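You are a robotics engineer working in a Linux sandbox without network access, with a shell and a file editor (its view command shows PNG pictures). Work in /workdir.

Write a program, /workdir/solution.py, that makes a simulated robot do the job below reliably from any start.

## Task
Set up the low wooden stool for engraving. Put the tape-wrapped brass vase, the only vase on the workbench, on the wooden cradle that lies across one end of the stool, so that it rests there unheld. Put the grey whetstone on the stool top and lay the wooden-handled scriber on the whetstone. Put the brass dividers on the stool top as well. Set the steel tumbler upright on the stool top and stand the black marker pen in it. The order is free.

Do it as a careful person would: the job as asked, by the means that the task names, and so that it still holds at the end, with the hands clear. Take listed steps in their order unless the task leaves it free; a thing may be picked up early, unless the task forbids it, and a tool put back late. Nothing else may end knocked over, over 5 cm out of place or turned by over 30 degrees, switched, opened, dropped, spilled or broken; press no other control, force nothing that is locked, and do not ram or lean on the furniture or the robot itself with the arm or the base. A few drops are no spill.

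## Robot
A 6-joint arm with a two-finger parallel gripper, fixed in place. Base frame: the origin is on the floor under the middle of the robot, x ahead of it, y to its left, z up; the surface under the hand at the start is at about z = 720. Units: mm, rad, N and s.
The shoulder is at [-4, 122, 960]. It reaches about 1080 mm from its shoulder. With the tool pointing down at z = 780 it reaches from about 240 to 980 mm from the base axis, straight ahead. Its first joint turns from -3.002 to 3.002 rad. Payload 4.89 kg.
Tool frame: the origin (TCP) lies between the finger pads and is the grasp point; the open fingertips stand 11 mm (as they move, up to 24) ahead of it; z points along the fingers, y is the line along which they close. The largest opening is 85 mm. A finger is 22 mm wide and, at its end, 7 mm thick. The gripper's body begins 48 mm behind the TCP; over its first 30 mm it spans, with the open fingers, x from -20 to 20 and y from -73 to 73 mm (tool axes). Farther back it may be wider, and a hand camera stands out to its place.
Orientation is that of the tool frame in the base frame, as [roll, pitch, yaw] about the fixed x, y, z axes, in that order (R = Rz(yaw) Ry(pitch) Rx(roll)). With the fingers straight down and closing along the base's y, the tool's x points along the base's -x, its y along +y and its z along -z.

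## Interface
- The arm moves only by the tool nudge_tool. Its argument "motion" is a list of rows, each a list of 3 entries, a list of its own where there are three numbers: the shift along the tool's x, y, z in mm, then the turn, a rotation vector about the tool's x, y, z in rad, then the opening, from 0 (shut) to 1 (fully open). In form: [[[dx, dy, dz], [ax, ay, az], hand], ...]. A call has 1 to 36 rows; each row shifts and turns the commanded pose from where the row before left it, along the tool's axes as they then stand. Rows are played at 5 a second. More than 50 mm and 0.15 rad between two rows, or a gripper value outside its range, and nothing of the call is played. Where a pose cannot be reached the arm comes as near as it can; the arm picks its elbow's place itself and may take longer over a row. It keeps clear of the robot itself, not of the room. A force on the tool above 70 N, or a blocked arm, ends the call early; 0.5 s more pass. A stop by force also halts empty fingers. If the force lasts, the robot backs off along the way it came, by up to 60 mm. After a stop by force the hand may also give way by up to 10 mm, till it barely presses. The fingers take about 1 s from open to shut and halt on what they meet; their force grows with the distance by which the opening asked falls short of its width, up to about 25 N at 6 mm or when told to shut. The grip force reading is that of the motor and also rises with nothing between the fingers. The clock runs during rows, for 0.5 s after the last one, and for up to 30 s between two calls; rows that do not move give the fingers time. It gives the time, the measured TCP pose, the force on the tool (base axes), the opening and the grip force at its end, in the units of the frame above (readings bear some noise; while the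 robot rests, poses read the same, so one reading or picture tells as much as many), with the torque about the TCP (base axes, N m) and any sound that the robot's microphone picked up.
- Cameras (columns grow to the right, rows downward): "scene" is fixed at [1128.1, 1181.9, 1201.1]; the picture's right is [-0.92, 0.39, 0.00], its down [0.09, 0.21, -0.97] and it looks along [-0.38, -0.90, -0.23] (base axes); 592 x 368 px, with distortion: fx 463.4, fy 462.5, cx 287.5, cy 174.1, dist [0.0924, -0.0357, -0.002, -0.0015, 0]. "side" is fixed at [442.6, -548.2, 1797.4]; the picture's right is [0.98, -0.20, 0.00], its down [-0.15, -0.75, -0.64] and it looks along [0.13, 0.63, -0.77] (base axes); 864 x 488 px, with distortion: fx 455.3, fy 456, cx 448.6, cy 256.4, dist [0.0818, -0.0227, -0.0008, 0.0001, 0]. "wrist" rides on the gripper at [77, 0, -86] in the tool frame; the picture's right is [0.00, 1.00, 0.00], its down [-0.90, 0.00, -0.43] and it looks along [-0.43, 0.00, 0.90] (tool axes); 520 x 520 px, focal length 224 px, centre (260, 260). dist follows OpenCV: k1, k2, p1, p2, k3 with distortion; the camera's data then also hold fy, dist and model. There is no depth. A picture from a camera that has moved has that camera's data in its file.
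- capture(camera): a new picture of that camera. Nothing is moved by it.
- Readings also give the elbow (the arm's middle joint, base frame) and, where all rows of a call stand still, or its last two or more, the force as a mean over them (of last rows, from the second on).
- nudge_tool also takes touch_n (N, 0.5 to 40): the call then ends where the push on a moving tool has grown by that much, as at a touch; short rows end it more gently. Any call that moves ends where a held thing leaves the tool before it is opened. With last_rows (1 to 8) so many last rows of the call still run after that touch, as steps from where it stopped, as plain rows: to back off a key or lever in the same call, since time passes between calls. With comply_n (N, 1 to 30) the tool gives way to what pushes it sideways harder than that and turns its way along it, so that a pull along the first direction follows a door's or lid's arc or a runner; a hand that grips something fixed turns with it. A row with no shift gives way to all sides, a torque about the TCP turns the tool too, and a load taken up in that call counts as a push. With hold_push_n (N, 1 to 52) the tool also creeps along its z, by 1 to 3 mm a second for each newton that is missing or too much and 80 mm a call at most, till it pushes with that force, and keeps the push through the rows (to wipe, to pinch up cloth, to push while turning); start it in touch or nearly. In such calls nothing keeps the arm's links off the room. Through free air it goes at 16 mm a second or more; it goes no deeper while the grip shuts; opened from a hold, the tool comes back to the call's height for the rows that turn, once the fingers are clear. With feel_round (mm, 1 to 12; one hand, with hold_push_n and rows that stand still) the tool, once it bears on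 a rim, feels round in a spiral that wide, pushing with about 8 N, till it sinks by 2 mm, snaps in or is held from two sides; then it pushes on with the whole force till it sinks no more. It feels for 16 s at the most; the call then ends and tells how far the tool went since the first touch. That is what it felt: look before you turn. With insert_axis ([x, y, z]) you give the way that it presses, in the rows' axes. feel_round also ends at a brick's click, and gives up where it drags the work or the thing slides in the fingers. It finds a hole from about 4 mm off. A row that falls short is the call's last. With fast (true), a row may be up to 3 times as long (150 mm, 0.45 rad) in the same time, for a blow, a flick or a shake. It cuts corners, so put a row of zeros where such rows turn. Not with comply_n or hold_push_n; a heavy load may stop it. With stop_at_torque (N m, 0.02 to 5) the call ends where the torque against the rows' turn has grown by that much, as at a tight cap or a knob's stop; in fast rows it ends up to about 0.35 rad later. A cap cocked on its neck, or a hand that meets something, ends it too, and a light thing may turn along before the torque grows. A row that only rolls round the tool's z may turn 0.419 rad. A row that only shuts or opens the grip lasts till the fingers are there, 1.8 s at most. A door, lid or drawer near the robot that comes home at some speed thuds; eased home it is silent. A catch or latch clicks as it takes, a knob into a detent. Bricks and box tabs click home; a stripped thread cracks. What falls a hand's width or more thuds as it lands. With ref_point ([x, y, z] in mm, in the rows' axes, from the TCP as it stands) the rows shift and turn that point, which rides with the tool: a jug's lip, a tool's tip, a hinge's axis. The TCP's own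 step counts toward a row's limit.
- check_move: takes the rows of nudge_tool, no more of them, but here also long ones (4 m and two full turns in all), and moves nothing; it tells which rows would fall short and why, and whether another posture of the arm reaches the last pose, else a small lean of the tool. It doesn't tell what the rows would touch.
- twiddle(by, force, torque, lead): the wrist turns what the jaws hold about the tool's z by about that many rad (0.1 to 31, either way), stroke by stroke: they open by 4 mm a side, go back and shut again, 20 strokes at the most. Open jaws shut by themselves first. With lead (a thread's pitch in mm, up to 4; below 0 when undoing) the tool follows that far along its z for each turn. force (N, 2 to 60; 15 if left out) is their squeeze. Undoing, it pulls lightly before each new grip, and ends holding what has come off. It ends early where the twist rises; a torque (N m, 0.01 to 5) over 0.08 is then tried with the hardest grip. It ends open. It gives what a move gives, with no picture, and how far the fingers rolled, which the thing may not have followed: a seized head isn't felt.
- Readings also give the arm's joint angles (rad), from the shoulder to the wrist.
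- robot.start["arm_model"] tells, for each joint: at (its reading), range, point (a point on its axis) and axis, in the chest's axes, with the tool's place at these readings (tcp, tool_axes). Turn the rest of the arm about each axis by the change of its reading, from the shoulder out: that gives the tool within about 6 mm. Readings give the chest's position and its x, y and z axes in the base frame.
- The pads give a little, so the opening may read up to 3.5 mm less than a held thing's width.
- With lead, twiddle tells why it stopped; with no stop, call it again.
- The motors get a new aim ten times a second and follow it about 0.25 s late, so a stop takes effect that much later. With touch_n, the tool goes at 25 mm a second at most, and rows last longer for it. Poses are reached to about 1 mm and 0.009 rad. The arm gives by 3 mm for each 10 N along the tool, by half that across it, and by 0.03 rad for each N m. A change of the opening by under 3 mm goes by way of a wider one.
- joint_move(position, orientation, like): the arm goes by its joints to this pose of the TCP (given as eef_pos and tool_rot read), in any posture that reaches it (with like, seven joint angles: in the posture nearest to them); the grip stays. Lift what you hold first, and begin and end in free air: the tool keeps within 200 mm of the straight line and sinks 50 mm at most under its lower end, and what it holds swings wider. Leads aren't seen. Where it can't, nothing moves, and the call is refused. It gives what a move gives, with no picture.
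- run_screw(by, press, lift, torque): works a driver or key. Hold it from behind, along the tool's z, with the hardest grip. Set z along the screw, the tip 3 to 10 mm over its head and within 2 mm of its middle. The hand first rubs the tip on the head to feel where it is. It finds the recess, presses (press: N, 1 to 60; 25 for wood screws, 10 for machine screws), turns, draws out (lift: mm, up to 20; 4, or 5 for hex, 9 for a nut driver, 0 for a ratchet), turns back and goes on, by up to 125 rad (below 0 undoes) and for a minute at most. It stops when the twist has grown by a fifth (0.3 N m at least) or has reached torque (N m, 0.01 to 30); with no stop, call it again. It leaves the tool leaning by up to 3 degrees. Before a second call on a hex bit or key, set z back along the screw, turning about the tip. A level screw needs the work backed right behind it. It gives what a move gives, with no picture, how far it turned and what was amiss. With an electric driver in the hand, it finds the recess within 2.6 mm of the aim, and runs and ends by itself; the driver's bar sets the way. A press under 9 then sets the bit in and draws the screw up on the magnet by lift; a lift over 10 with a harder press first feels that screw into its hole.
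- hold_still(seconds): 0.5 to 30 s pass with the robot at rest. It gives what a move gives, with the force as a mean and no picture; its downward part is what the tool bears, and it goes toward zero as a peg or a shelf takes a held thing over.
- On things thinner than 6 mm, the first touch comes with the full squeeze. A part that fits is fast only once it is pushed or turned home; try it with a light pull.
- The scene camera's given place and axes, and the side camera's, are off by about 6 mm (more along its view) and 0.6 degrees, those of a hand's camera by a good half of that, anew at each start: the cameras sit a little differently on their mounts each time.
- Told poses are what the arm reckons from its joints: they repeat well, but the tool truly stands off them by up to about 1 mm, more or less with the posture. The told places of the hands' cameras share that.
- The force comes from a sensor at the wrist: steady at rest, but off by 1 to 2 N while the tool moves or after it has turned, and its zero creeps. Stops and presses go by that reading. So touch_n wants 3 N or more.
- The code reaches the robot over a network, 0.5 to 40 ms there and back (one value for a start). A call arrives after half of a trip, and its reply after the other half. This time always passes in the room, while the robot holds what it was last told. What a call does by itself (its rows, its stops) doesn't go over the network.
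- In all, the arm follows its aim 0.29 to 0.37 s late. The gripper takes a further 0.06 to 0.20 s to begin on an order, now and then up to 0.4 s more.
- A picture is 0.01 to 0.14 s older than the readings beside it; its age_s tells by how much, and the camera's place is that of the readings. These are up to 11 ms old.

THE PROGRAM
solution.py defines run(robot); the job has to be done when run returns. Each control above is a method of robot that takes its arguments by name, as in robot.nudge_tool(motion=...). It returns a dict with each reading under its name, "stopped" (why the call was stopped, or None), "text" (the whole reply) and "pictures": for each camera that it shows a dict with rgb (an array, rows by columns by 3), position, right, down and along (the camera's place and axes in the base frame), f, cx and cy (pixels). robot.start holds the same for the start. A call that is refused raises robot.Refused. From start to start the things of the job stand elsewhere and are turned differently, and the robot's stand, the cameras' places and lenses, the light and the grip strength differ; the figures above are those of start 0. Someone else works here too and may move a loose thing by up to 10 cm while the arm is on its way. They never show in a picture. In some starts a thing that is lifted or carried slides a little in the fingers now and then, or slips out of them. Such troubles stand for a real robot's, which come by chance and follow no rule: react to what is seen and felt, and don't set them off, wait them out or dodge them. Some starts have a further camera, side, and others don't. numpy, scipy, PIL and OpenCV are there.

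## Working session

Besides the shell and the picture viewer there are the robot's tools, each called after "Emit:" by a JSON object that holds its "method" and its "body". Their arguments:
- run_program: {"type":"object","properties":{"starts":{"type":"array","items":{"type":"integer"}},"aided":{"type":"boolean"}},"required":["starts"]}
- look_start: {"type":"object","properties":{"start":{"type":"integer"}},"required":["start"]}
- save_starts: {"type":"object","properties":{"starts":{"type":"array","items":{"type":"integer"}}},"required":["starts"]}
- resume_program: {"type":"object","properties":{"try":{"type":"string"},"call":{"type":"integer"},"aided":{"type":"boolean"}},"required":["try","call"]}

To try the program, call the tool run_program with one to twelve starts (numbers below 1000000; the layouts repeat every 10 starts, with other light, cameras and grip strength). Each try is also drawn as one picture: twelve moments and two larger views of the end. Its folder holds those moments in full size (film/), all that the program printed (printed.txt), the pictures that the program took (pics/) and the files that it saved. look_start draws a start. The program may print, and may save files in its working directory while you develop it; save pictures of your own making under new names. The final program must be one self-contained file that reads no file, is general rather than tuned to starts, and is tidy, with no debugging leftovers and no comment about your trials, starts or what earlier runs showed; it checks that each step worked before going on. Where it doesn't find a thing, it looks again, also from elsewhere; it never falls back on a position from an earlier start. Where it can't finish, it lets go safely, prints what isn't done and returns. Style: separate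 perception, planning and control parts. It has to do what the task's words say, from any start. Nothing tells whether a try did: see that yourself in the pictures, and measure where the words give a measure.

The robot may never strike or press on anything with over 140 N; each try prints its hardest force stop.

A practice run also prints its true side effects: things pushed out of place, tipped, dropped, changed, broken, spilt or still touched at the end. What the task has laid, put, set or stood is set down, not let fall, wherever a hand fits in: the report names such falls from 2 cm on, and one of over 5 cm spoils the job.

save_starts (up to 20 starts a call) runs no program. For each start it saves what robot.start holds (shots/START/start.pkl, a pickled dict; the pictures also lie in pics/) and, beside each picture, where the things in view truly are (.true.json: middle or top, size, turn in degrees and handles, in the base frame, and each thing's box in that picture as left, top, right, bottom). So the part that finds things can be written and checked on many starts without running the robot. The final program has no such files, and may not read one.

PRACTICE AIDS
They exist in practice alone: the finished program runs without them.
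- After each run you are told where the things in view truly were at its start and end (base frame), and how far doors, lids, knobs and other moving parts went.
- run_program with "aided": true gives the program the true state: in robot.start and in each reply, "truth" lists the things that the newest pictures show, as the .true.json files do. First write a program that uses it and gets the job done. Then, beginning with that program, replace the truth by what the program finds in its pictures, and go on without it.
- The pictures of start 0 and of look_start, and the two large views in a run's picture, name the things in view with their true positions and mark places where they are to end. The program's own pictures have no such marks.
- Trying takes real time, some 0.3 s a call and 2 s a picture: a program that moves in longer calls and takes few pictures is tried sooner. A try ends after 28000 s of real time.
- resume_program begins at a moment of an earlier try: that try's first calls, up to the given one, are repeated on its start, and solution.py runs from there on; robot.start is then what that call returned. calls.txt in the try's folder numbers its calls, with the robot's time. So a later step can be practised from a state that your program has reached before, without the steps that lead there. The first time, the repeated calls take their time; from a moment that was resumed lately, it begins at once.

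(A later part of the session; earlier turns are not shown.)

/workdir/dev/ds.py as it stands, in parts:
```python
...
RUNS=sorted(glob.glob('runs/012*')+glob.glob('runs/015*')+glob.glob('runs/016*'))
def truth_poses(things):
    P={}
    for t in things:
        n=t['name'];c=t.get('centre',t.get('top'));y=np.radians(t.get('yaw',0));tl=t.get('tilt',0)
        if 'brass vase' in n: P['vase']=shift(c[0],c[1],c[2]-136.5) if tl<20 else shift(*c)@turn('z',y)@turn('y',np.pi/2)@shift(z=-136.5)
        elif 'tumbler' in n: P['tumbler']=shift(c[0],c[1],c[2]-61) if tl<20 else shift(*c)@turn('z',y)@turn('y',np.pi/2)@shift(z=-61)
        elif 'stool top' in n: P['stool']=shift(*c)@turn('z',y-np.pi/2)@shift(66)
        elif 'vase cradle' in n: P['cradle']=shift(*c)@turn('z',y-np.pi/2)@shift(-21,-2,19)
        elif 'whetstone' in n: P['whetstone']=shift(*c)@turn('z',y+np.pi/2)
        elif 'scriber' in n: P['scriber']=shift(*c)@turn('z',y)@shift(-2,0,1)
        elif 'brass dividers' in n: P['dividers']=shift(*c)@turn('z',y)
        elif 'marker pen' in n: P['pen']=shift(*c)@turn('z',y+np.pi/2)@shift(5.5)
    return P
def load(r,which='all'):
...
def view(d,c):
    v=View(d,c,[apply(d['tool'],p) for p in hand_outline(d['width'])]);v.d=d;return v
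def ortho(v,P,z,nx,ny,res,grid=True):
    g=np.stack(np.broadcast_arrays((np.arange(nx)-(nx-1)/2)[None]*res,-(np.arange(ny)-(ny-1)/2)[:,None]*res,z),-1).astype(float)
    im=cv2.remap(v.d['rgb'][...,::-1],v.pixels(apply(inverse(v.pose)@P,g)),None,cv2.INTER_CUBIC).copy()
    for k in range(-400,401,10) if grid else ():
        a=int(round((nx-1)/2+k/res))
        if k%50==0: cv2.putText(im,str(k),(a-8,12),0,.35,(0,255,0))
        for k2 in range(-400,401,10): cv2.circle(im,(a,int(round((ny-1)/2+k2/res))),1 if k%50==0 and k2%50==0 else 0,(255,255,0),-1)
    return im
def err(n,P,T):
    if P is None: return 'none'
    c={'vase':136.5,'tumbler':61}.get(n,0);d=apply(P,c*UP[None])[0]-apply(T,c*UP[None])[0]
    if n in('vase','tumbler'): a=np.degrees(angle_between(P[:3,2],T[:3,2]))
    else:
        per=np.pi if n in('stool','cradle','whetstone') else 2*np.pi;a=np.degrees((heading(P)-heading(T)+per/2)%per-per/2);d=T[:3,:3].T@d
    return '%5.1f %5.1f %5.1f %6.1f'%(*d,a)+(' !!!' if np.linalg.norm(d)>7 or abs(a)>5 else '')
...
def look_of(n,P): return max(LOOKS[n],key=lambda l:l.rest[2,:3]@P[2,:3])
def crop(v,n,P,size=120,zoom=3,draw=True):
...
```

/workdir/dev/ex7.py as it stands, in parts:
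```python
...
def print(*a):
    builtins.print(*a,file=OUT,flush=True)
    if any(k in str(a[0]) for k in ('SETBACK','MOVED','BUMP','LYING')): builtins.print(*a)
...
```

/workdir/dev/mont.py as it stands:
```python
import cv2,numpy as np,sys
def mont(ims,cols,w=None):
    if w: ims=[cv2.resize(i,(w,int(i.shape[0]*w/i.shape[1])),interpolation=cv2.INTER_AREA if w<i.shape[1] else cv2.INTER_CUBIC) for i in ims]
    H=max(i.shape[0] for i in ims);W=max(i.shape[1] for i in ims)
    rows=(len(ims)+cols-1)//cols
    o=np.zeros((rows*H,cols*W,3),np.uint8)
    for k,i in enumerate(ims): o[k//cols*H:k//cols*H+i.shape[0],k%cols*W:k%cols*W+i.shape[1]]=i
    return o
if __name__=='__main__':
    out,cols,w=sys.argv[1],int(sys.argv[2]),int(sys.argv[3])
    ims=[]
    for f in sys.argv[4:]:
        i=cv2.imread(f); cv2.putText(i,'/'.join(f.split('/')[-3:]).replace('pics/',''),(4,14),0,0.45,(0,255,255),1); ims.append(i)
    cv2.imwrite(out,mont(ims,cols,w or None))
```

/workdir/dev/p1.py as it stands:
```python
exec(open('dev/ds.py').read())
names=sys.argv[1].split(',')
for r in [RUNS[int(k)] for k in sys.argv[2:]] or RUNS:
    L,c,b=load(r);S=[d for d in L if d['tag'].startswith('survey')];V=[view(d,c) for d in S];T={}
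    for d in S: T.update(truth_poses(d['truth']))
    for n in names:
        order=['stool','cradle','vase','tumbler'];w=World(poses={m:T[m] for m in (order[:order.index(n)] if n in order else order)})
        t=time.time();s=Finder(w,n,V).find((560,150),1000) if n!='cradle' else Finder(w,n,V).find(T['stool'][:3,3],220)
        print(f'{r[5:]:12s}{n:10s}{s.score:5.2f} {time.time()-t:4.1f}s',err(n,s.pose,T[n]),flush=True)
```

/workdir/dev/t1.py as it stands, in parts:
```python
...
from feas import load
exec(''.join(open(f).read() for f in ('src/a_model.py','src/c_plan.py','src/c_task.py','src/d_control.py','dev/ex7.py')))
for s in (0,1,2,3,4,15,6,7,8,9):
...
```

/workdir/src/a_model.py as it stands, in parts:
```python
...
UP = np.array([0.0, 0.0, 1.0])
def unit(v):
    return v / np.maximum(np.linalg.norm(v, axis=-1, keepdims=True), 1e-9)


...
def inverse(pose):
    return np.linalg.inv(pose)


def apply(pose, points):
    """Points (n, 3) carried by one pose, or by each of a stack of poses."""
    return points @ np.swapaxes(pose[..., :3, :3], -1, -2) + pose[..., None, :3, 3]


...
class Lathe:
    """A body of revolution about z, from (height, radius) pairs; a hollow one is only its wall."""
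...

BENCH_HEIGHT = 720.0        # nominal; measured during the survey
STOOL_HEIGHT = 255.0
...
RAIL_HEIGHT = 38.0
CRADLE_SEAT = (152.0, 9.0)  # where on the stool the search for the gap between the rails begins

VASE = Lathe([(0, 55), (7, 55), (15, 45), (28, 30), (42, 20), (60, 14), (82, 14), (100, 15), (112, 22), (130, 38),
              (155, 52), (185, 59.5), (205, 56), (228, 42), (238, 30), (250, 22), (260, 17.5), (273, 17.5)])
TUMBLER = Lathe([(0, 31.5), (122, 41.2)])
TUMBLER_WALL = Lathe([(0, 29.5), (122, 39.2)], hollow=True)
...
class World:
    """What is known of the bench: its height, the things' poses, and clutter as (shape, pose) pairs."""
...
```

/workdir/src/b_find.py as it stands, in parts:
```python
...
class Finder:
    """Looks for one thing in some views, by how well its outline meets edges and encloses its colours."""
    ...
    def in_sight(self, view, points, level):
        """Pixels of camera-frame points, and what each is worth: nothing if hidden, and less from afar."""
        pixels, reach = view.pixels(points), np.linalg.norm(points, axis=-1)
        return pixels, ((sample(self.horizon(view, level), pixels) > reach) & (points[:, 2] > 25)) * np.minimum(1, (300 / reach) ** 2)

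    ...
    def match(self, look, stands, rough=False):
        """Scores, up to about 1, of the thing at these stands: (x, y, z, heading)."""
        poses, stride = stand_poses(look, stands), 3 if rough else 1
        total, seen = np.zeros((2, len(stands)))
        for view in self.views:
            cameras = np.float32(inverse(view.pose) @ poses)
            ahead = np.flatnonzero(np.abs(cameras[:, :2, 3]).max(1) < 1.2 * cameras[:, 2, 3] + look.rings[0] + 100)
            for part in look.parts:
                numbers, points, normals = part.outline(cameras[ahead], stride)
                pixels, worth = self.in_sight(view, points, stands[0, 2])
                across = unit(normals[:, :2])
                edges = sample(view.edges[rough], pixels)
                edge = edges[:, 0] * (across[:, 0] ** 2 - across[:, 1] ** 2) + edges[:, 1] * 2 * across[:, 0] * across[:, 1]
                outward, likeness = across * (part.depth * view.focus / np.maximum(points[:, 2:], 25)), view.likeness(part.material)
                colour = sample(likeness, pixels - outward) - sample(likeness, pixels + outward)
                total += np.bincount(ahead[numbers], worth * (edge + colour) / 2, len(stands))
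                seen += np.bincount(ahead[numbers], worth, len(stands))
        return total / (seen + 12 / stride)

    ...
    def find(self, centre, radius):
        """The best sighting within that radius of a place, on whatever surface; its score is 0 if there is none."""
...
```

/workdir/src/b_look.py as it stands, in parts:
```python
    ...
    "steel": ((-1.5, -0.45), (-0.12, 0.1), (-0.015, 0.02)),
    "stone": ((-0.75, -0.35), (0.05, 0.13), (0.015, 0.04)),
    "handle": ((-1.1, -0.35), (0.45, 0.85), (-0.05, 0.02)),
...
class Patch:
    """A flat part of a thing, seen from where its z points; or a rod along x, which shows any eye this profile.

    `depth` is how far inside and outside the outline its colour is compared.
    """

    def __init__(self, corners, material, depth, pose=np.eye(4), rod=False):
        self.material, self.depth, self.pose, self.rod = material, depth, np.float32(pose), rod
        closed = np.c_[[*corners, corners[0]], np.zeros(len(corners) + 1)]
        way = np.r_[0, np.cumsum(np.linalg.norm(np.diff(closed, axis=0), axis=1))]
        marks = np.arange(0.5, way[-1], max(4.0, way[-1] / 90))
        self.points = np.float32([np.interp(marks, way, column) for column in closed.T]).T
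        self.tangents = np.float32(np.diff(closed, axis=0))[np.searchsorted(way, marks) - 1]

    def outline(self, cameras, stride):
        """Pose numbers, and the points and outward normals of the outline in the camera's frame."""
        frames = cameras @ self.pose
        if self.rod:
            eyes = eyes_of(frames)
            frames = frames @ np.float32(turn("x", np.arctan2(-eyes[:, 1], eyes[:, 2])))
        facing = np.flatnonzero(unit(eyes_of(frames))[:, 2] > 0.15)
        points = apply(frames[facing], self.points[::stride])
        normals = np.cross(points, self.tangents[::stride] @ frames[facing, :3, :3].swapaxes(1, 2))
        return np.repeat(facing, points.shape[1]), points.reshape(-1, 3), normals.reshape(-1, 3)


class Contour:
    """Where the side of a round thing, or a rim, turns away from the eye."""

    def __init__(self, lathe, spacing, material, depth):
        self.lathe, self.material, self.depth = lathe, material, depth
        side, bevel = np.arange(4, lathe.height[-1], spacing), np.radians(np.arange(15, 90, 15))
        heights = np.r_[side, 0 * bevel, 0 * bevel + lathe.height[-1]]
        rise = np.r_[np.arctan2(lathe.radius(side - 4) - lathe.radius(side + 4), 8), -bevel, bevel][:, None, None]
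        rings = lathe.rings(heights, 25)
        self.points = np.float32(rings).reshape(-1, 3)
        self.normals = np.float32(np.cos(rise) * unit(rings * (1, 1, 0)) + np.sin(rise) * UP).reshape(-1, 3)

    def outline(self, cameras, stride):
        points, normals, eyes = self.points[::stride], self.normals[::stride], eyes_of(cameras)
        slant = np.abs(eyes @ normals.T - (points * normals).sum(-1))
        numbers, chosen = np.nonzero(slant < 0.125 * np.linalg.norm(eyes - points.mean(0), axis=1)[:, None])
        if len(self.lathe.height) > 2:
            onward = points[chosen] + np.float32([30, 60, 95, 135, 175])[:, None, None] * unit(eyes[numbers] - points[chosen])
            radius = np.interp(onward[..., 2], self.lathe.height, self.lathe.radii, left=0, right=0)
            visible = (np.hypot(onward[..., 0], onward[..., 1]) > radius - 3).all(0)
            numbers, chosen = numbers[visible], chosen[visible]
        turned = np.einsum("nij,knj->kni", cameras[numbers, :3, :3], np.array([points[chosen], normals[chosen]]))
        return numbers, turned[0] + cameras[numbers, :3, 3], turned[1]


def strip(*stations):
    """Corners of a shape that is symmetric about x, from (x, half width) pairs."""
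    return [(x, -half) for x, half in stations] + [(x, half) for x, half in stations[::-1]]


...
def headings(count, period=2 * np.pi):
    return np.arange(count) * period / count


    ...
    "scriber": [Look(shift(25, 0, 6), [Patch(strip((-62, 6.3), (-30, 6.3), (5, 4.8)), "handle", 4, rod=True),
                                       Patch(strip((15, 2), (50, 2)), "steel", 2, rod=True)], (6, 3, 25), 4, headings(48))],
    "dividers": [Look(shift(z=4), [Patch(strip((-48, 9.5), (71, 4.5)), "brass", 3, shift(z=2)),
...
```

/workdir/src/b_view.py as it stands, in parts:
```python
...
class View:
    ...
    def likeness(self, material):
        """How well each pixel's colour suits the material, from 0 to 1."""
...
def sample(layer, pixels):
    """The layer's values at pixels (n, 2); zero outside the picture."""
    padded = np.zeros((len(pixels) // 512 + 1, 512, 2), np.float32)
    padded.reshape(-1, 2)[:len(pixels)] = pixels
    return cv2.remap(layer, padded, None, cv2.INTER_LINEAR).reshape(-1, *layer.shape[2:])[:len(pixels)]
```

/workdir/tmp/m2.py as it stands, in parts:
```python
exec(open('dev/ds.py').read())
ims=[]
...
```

View /workdir/tmp/lay.png

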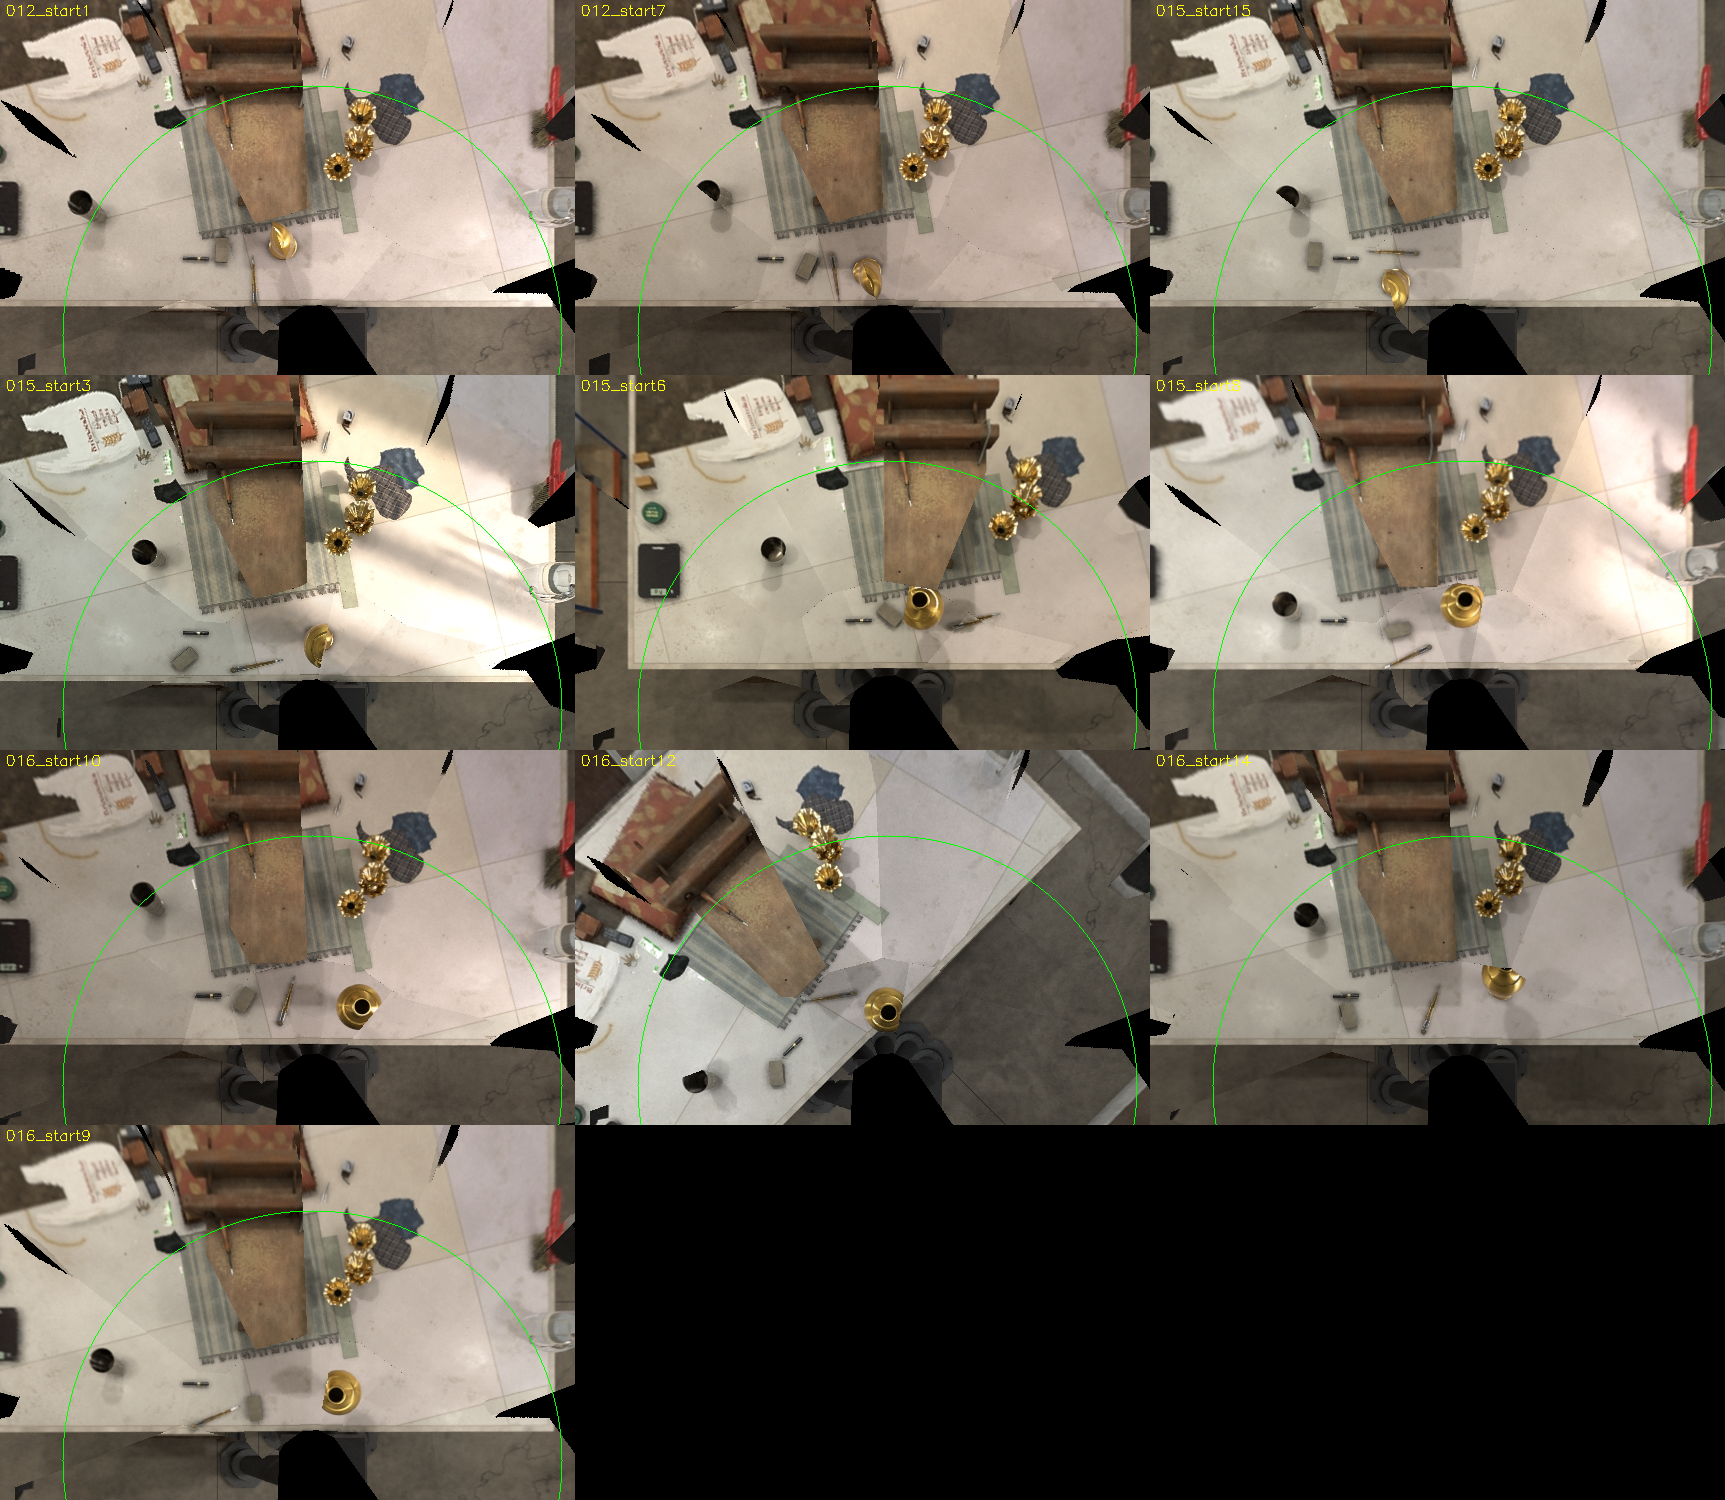

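```bash
cd /workdir && python - <<'E'
import re
s=open('src/a_model.py').read()
a=s.index('VASE = Lathe(');b=s.index('TUMBLER = Lathe')
s=s[:a]+'''VASE = Lathe([(0, 55.5), (7, 53), (15, 48), (28, 30), (42, 22), (55, 16), (70, 13.5), (100, 13.5), (112, 20.5), (130, 36.5),
              (145, 48), (160, 55), (175, 60), (190, 59), (205, 56), (228, 45.5), (238, 34), (250, 25), (260, 17), (273, 18.5)])
'''+s[b:]
s=s.replace('BENCH_HEIGHT = 720.0        # nominal; measured during the survey','BENCH_HEIGHT = 720.0')
s=s.replace('CRADLE_SEAT = (152.0, 9.0)  # where on the stool the search for the gap between the rails begins\n','')
open('src/a_model.py','w').write(s)
E
cat > tmp/m3.py <<'E'
exec(open('dev/ds.py').read())
ims=[]
for r in RUNS[2:8]:
    L,c,b=load(r)
    for d in L:
        if d['tag'] in('scriber view','scriber after'):
            v=view(d,c);T=truth_poses(d['truth'])
            if 'scriber' not in T: continue
            w=World(poses={m:T[m] for m in T if m!='scriber'})
            s=Finder(w,'scriber',[v]).find(T['scriber'][:3,3],40)
            if s.pose is None: continue
            im=ortho(v,s.pose,0,440,110,0.36);cv2.putText(im,f"{r[5:]} {d['tag']} {s.score:.2f}",(3,105),0,.4,(0,255,255));ims.append(im)
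cv2.imwrite('tmp/scr.png',mont(ims,3))
E
python tmp/m3.py
```

```text
(no output)
```

View /workdir/tmp/scr.png

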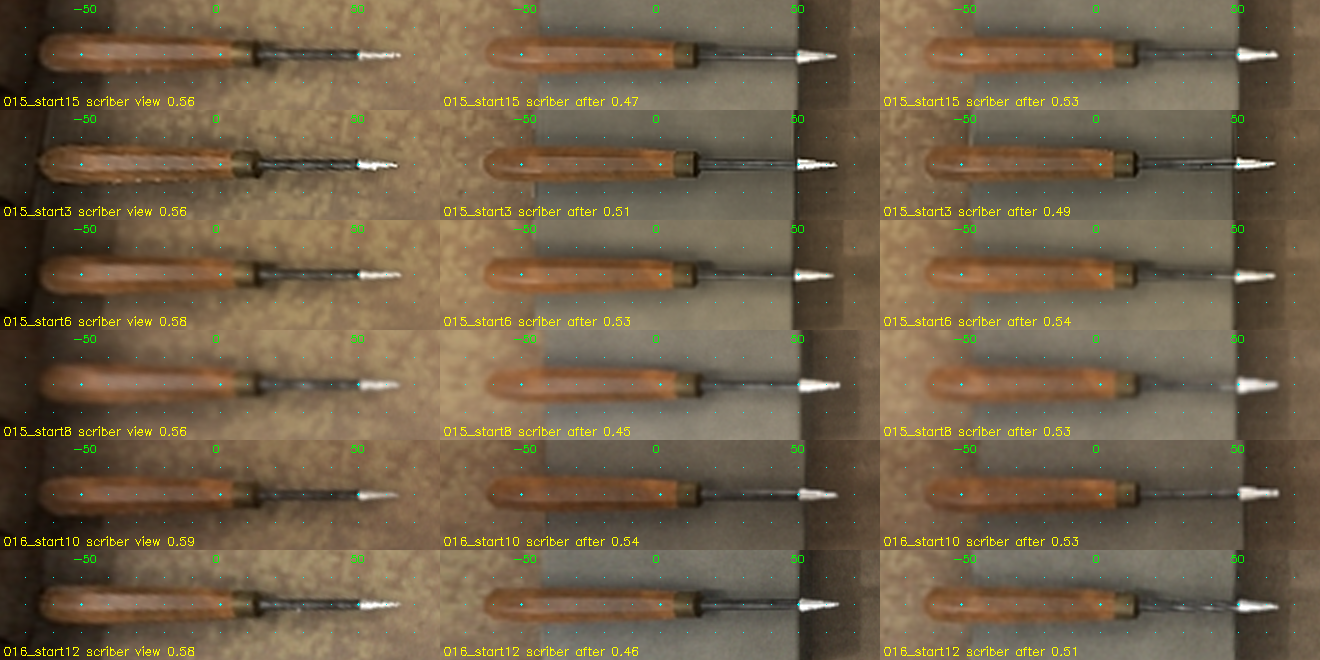

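```bash
cd /workdir && python - <<'E'
s=open('src/b_look.py').read()
s=s.replace('''    "stone": (''','''    "bright": ((-0.25, 1.5), (-0.1, 0.15), (-0.03, 0.04)),
    "stone": (''')
s=s.replace('''    `depth` is how far inside and outside the outline its colour is compared.
    """

    def __init__(self, corners, material, depth, pose=np.eye(4), rod=False):
        self.material, self.depth, self.pose, self.rod = material, depth, np.float32(pose), rod''','''    `depth` is how far inside and outside the outline its colour is compared; `weight` is what its outline counts for.
    """

    def __init__(self, corners, material, depth, pose=np.eye(4), rod=False, weight=1):
        self.material, self.depth, self.pose, self.rod, self.weight = material, depth, np.float32(pose), rod, weight''')
s=s.replace('''    """Where the side of a round thing, or a rim, turns away from the eye."""
''','''    """Where the side of a round thing, or a rim, turns away from the eye."""
    weight = 1
''')
s=s.replace('''Patch(strip((15, 2), (50, 2)), "steel", 2, rod=True)], (6, 3, 25), 4, headings(48))],''','''Patch(strip((15, 2), (50, 2)), "steel", 2, rod=True, weight=1.5),
                                       Patch(strip((51, 2), (64, 1)), "bright", 2, rod=True, weight=3)], (6, 3, 25), 4, headings(48))],''')
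open('src/b_look.py','w').write(s)
s=open('src/b_find.py').read()
s=s.replace('''worth * (edge + colour) / 2, len''','''part.weight * worth * (edge + colour) / 2, len''').replace('''seen += np.bincount(ahead[numbers], worth, len''','''seen += np.bincount(ahead[numbers], part.weight * worth, len''')
open('src/b_find.py','w').write(s)
E
cat > dev/p2.py <<'E'
exec(open('dev/ds.py').read())
# single close views: true score, error and best false score
class Away(Finder):
    def scan(self,look,spots):
        spots=spots[np.hypot(*(spots[:,:2]-self.c[:2]).T)>self.r]
        return [s for s in (Finder.scan(self,look,spots) if len(spots) else []) if np.hypot(*(apply(s.pose,self.m)[0]-self.c)[:2])>self.r*.7]
n=sys.argv[1];tags=sys.argv[2].split(',');rng=np.random.default_rng(0)
for r in [RUNS[int(k)] for k in sys.argv[3:]] or RUNS:
    L,c,b=load(r);T={}
    for d in L:
        Tn=truth_poses(d['truth']);T.update(Tn)
        if d['tag'] not in tags or n not in Tn: continue
        v=view(d,c);w=World(poses={m:T[m] for m in T if m!=n});m=UP[None]*{'vase':136,'tumbler':61}.get(n,0);C=apply(T[n],m)[0]
        t=time.time();s=Finder(w,n,[v]).find(C+rng.normal(0,20,3),140);t=time.time()-t
        A=Away(w,n,[v]);A.c=C;A.m=m;A.r={'vase':130,'tumbler':70,'dividers':90,'cradle':30,'stool':60}.get(n,65);f=A.find(C,300)
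        print(f"{r[5:]:12s}{d['tag']:16s}z{C[2]:5.0f} {s.score:5.2f} false {f.score:4.2f} {t:3.1f}s",err(n,s.pose,T[n]),flush=True)
E
export OMP_NUM_THREADS=1 OPENBLAS_NUM_THREADS=1
(python dev/p2.py scriber "scriber view,scriber ready,scriber after" > tmp/o1.txt 2>&1; python dev/p1.py scriber >> tmp/o1.txt) & python dev/p2.py vase "vase view,vase ready,vase after" > tmp/o2.txt 2>&1; wait; cat tmp/o1.txt tmp/o2.txt
```

```text
012_start1  scriber view    z  981  0.62 false 0.45 0.5s  -1.0   0.0   0.0   -0.3
012_start1  scriber ready   z  981  0.61 false 0.46 0.4s  -1.0   0.2   0.0   -0.0
012_start1  scriber after   z 1006  0.53 false 0.30 0.2s  -0.7  -0.7  -0.5   -0.4
012_start1  scriber after   z 1006  0.52 false 0.41 0.2s  -0.3  -0.8  -0.5   -0.3
012_start7  scriber view    z  981  0.61 false 0.41 0.3s  -0.6   1.3   0.0   -0.4
012_start7  scriber ready   z  981  0.60 false 0.51 0.3s  -0.3   0.9   0.0    0.0
012_start7  scriber view    z  981  0.64 false 0.45 0.4s   0.0   0.4   0.0   -0.5
012_start7  scriber ready   z  981  0.59 false 0.38 0.3s  -0.8  -0.0   0.0    0.2
012_start7  scriber after   z 1006  0.53 false 0.34 0.2s  -0.5   0.8  -0.5    0.3
012_start7  scriber after   z 1006  0.54 false 0.43 0.2s   0.0   0.7  -0.5    0.6
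015_start15 scriber view    z  981  0.62 false 0.45 0.3s  -1.1  -0.1   0.0   -0.3
015_start15 scriber ready   z  981  0.60 false 0.49 0.3s  -1.6   0.4   0.0    0.2
015_start15 scriber after   z 1006  0.50 false 0.27 0.2s  -1.3   0.1  -0.5    0.1
015_start15 scriber after   z 1006  0.57 false 0.45 0.3s  -0.9   0.1  -0.5   -0.1
015_start3  scriber view    z  981  0.60 false 0.42 0.4s  -1.8   0.4   0.0    0.0
015_start3  scriber ready   z  981  0.58 false 0.49 0.4s  -0.4   0.0   0.0    0.7
015_start3  scriber after   z 1006  0.53 false 0.24 0.3s  -0.5  -0.2  -0.5   -0.0
015_start3  scriber after   z 1006  0.51 false 0.43 0.4s  -1.1  -0.3  -0.5    0.3
015_start6  scriber view    z  981  0.63 false 0.46 0.4s  -1.8   1.0   0.0    0.0
015_start6  scriber ready   z  981  0.60 false 0.45 0.3s  -1.8   0.6   0.0    0.3
015_start6  scriber after   z 1006  0.54 false 0.31 0.2s  -2.3   0.4  -0.5    0.0
015_start6  scriber after   z 1006  0.55 false 0.47 0.2s  -1.7   0.4  -0.5    0.0
015_start8  scriber view    z  981  0.63 false 0.38 0.4s  -0.9   1.1   0.0   -0.1
015_start8  scriber ready   z  981  0.62 false 0.40 0.2s  -1.1   1.0   0.0    0.2
015_start8  scriber after   z 1006  0.52 false 0.29 0.2s  -1.4   1.9   2.0   -0.6
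015_start8  scriber after   z 1006  0.56 false 0.44 0.2s  -1.6   1.6  -0.5   -0.4
016_start10 scriber view    z  981  0.64 false 0.40 0.4s   0.9   1.0   0.0   -0.4
016_start10 scriber ready   z  981  0.66 false 0.43 0.3s   1.1   1.1   0.0   -0.1
016_start10 scriber after   z 1006  0.57 false 0.29 0.2s   0.1   0.8  -0.5    0.0
016_start10 scriber after   z 1006  0.56 false 0.40 0.3s   1.1   1.0  -0.5    0.1
016_start12 scriber view    z  981  0.63 false 0.47 0.3s  -1.1  -0.5   0.0   -0.5
016_start12 scriber ready   z  981  0.59 false 0.38 0.3s  -0.4  -0.1   2.5    0.5
016_start12 scriber after   z 1006  0.51 false 0.30 0.2s  -2.6  -0.3  -0.5    0.2
016_start12 scriber after   z 1006  0.53 false 0.40 0.2s  -2.8  -0.3  -0.5   -0.0
016_start14 scriber view    z  981  0.64 false 0.42 0.4s  -0.2  -0.3   0.0   -0.3
016_start14 scriber ready   z  981  0.63 false 0.42 0.3s   0.8  -0.1   2.5    0.2
016_start14 scriber after   z 1006  0.55 false 0.37 0.2s  -0.5  -0.2   2.0    0.3
016_start14 scriber after   z 1006  0.55 false 0.45 0.2s  -0.2   0.3  -0.5    0.0
016_start9  scriber view    z  981  0.64 false 0.44 0.4s   0.3  -0.8   0.0   -0.3
016_start9  scriber ready   z  981  0.66 false 0.49 0.3s  -0.5  -0.9   0.0    0.5
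016_start9  scriber after   z 1006  0.56 false 0.35 0.2s  -0.2  -1.0  -0.5   -0.3
016_start9  scriber after   z 1006  0.55 false 0.43 0.2s   0.1  -0.8  -0.5    0.1
012_start1  scriber    0.43 10.0s  -0.9  -0.8   0.0   -0.9
012_start7  scriber    0.50 10.1s  -0.8   0.7   0.0   -0.3
015_start15 scriber    0.52  9.0s  -1.3   0.2   0.0   -0.7
015_start3  scriber    0.53 11.0s  -2.0   0.7   0.0   -0.7
015_start6  scriber    0.50  9.0s  -1.5   1.4   0.0   -1.1
015_start8  scriber    0.52  9.3s  -1.5   1.1   0.0   -1.0
016_start10 scriber    0.49  9.8s   0.8   1.6   0.0   -1.3
016_start12 scriber    0.40  8.8s  -2.1  -0.4   0.0   -0.8
016_start14 scriber    0.47  9.6s   0.7   0.1   0.0   -1.0
016_start9  scriber    0.48  9.5s  -0.6  -1.3   0.0   -0.3
012_start1  vase view       z  856  0.37 false 0.13 1.0s   0.5   0.4   3.0    0.0
012_start1  vase ready      z  856  0.62 false 0.28 0.6s   1.1  -1.2   3.0    0.0
012_start1  vase after      z 1148  0.63 false 0.22 0.7s   1.2   2.2   0.5    0.0
012_start1  vase after      z 1148  0.46 false 0.23 0.7s  -0.3  -0.1   0.5    0.0
012_start7  vase view       z  856  0.40 false 0.12 0.8s  -0.5  -1.0   3.0    0.0
012_start7  vase ready      z  856  0.64 false 0.12 0.8s   0.5  -1.4   3.0    0.0
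015_start15 vase view       z  856  0.39 false 0.12 0.6s   1.1  -0.1   3.0    0.0
015_start15 vase ready      z  856  0.63 false 0.17 0.5s   0.8  -0.8   3.0    0.0
015_start15 vase after      z 1148  0.63 false 0.17 0.7s   1.0  -0.6   3.0    0.0
015_start15 vase after      z 1148  0.54 false 0.25 0.8s   2.4   0.1   0.5    0.0
015_start3  vase view       z  856  0.40 false 0.19 0.5s   0.2  -0.2   5.5    0.0
015_start3  vase ready      z  856  0.59 false 0.19 0.5s   1.4   0.1   5.5    0.0
015_start3  vase after      z 1148  0.60 false 0.25 0.7s   0.3   3.4   0.5    0.0
015_start3  vase after      z 1148  0.48 false 0.23 0.8s   1.9   1.8   0.5    0.0
015_start6  vase view       z  856  0.39 false 0.16 0.6s   0.9  -1.5   3.0    0.0
015_start6  vase ready      z  856  0.64 false 0.17 0.6s   0.8  -1.7   3.0    0.0
015_start6  vase after      z 1148  0.63 false 0.19 0.9s   0.1  -1.0   3.0    0.0
015_start6  vase after      z 1148  0.47 false 0.23 0.8s   2.8  -0.1   0.5    0.0
015_start8  vase view       z  856  0.38 false 0.19 0.8s   0.6  -1.2   0.5    0.0
015_start8  vase view       z  856  0.38 false 0.20 0.5s   0.5  -1.3   0.5    0.0
016_start10 vase view       z  856  0.37 false 0.14 0.5s  -1.2  -0.5   0.5    0.0
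016_start10 vase ready      z  856  0.56 false 0.25 0.5s   0.4  -1.7   5.5    0.0
016_start10 vase after      z 1148  0.62 false 0.14 0.7s   1.7  -0.1   0.5    0.0
016_start10 vase after      z 1148  0.47 false 0.25 0.7s  -0.7  -1.0   0.5    0.0
016_start12 vase view       z  856  0.38 false 0.12 0.5s   0.3   0.9   3.0    0.0
016_start12 vase ready      z  856  0.62 false 0.16 0.5s  -3.2  -0.8   0.5    0.0
016_start12 vase after      z 1148  0.61 false 0.18 0.7s   4.1   5.5   0.5    0.0
016_start12 vase after      z 1148  0.51 false 0.25 0.7s   2.8   1.4   0.5    0.0
016_start14 vase view       z  856  0.42 false 0.21 0.6s  -0.2  -0.5   3.0    0.0
016_start14 vase ready      z  856  0.59 false 0.19 0.4s  -0.2  -0.6   3.0    0.0
016_start14 vase after      z 1148  0.64 false 0.17 0.6s   0.7  -0.5   0.5    0.0
016_start14 vase after      z 1148  0.46 false 0.21 0.7s  -1.2  -1.0   0.5    0.0
016_start9  vase view       z  856  0.41 false 0.08 0.6s  -0.8   0.9   0.5    0.0
016_start9  vase ready      z  856  0.60 false 0.15 0.6s  -6.3   1.5   0.5    0.0
016_start9  vase after      z 1148  0.62 false 0.23 0.6s   0.7   0.9   0.5    0.0
016_start9  vase after      z 1148  0.51 false 0.22 0.8s  -0.0   1.1   0.5    0.0
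```

```bash
cd /workdir && cat > dev/p3.py <<'E'
exec(open('dev/ds.py').read())
class Away(Finder):
    def scan(self,look,spots):
        spots=spots[np.hypot(*(spots[:,:2]-self.c[:2]).T)>self.r]
        return [s for s in (Finder.scan(self,look,spots) if len(spots) else []) if np.hypot(*(apply(s.pose,self.m)[0]-self.c)[:2])>self.r*.7]
def parts(F,v,n,P):
    o=[]
    for part in look_of(n,P).parts:
        numbers,points,normals=part.outline(np.float32(inverse(v.pose)@P)[None],1)
        pixels,worth=F.in_sight(v,points,P[2,3]);across=unit(normals[:,:2]);edges=sample(v.edges[False],pixels)
        edge=edges[:,0]*(across[:,0]**2-across[:,1]**2)+edges[:,1]*2*across[:,0]*across[:,1]
        outward,lk=across*(part.depth*v.focus/np.maximum(points[:,2:],25)),v.likeness(part.material)
        W=worth.sum()+1e-6
        o.append('[%3.0f e%5.2f i%4.2f o%4.2f]'%(W,worth@edge/W,worth@sample(lk,pixels-outward)/W,worth@sample(lk,pixels+outward)/W))
    return ' '.join(o)
n=sys.argv[1];tags=sys.argv[2].split(',');rng=np.random.default_rng(0);ims=[]
for r in [RUNS[int(k)] for k in sys.argv[3:]] or RUNS:
    L,c,b=load(r);T={}
    for d in L:
        Tn=truth_poses(d['truth']);T.update(Tn)
        if d['tag'] not in tags or n not in Tn: continue
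        v=view(d,c);w=World(poses={m:T[m] for m in T if m!=n});m=UP[None]*{'vase':136,'tumbler':61}.get(n,0);C=apply(T[n],m)[0]
        F=Finder(w,n,[v]);s=F.find(C+rng.normal(0,20,3),140)
        A=Away(w,n,[v]);A.c=C;A.m=m;A.r={'vase':130,'tumbler':70,'dividers':90,'cradle':30,'stool':60}.get(n,65);f=A.find(C,300)
        print(f"{r[9:]:8s}{d['tag'].split()[-1]:6s}{s.score:5.2f}",parts(F,v,n,s.pose) if s.pose is not None else '',f"| {f.score:4.2f}",parts(F,v,n,f.pose) if f.pose is not None else '',err(n,s.pose,T[n])[-3:].strip('0123456789.'),flush=True)
        ims+=[crop(v,n,p.pose,130,2) if p.pose is not None else np.zeros((9,9,3),np.uint8) for p in (s,f)]
cv2.imwrite(f'tmp/{n}.png',mont(ims[:48],6))
E
export OMP_NUM_THREADS=1 OPENBLAS_NUM_THREADS=1
python dev/p3.py scriber "scriber view,scriber ready,scriber after" 1 3 5
```

```text
start7  view   0.61 [ 39 e 0.61 i0.59 o0.00] [ 20 e 0.62 i0.95 o0.00] [  8 e 0.62 i0.79 o0.00] | 0.41 [ 23 e 0.46 i0.87 o0.12] [  0 e 0.00 i0.00 o0.00] [  1 e 0.29 i0.92 o0.00] 
start7  ready  0.59 [ 39 e 0.64 i0.59 o0.01] [ 20 e 0.59 i0.97 o0.00] [  8 e 0.60 i0.69 o0.00] | 0.51 [ 33 e 0.46 i0.98 o0.05] [  0 e 0.00 i0.00 o0.00] [  0 e 0.00 i0.00 o0.00] 
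start7  view   0.64 [ 39 e 0.66 i0.83 o0.00] [ 20 e 0.58 i0.87 o0.00] [  8 e 0.62 i0.74 o0.00] | 0.45 [ 28 e 0.43 i0.97 o0.09] [  0 e 0.00 i0.00 o0.00] [  2 e 0.67 i0.00 o0.00] 
start7  ready  0.59 [ 39 e 0.61 i0.59 o0.01] [ 20 e 0.62 i0.99 o0.00] [  8 e 0.56 i0.68 o0.00] | 0.38 [ 20 e 0.40 i0.84 o0.02] [  0 e 0.00 i0.00 o0.00] [  0 e 0.00 i0.00 o0.00] 
start7  after  0.53 [ 39 e 0.61 i0.89 o0.01] [ 20 e 0.37 i0.95 o0.72] [  8 e 0.68 i0.81 o0.00] | 0.34 [ 27 e 0.66 i0.45 o0.12] [  0 e 0.00 i0.00 o0.00] [  0 e 0.00 i0.00 o0.00] 
start7  after  0.54 [ 39 e 0.65 i0.93 o0.00] [ 20 e 0.40 i0.99 o0.80] [  8 e 0.66 i0.73 o0.00] | 0.43 [ 20 e 0.52 i0.86 o0.02] [  0 e 0.00 i0.00 o0.00] [  0 e 0.00 i0.00 o0.00] 
start3  view   0.60 [ 39 e 0.61 i0.61 o0.00] [ 20 e 0.58 i0.96 o0.00] [  8 e 0.57 i0.74 o0.00] | 0.42 [ 37 e 0.40 i0.88 o0.18] [  0 e 0.00 i0.00 o0.00] [  0 e 0.00 i0.00 o0.00] 
start3  ready  0.58 [ 39 e 0.61 i0.60 o0.00] [ 20 e 0.67 i0.94 o0.00] [  8 e 0.49 i0.65 o0.00] | 0.49 [ 30 e 0.46 i0.99 o0.07] [  0 e 0.00 i0.00 o0.00] [  0 e 0.00 i0.00 o0.00] 
start3  after  0.53 [ 39 e 0.67 i0.91 o0.05] [ 20 e 0.40 i1.00 o0.86] [  8 e 0.68 i0.76 o0.00] | 0.24 [ 23 e 0.09 i0.22 o0.32] [ 20 e 0.48 i0.97 o0.46] [  8 e 0.52 i0.00 o0.00] 
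start3  after  0.51 [ 39 e 0.67 i0.85 o0.03] [ 20 e 0.38 i0.92 o0.86] [  8 e 0.71 i0.75 o0.00] | 0.43 [ 19 e 0.53 i0.90 o0.02] [  0 e 0.00 i0.00 o0.00] [  0 e 0.00 i0.00 o0.00] 
start8  view   0.63 [ 39 e 0.54 i0.67 o0.00] [ 20 e 0.59 i0.98 o0.00] [  8 e 0.63 i0.94 o0.00] | 0.38 [ 25 e 0.55 i0.80 o0.22] [  0 e 0.00 i0.00 o0.00] [  0 e 0.00 i0.00 o0.00] 
start8  ready  0.62 [ 39 e 0.56 i0.55 o0.00] [ 20 e 0.61 i1.00 o0.00] [  8 e 0.69 i0.90 o0.00] | 0.40 [ 36 e 0.37 i0.85 o0.07] [  3 e 0.13 i0.00 o0.00] [  0 e 0.00 i0.00 o0.00] 
start8  after  0.51 [ 39 e 0.64 i0.73 o0.00] [ 20 e 0.40 i0.99 o0.85] [  8 e 0.72 i0.89 o0.00] | 0.29 [ 25 e 0.55 i0.38 o0.08] [  0 e 0.00 i0.00 o0.00] [  0 e 0.00 i0.00 o0.00] 
start8  after  0.56 [ 39 e 0.67 i0.97 o0.00] [ 20 e 0.40 i0.99 o0.82] [  8 e 0.60 i0.91 o0.01] | 0.44 [ 20 e 0.56 i0.94 o0.08] [  0 e 0.00 i0.00 o0.00] [  0 e 0.00 i0.00 o0.00] 
```

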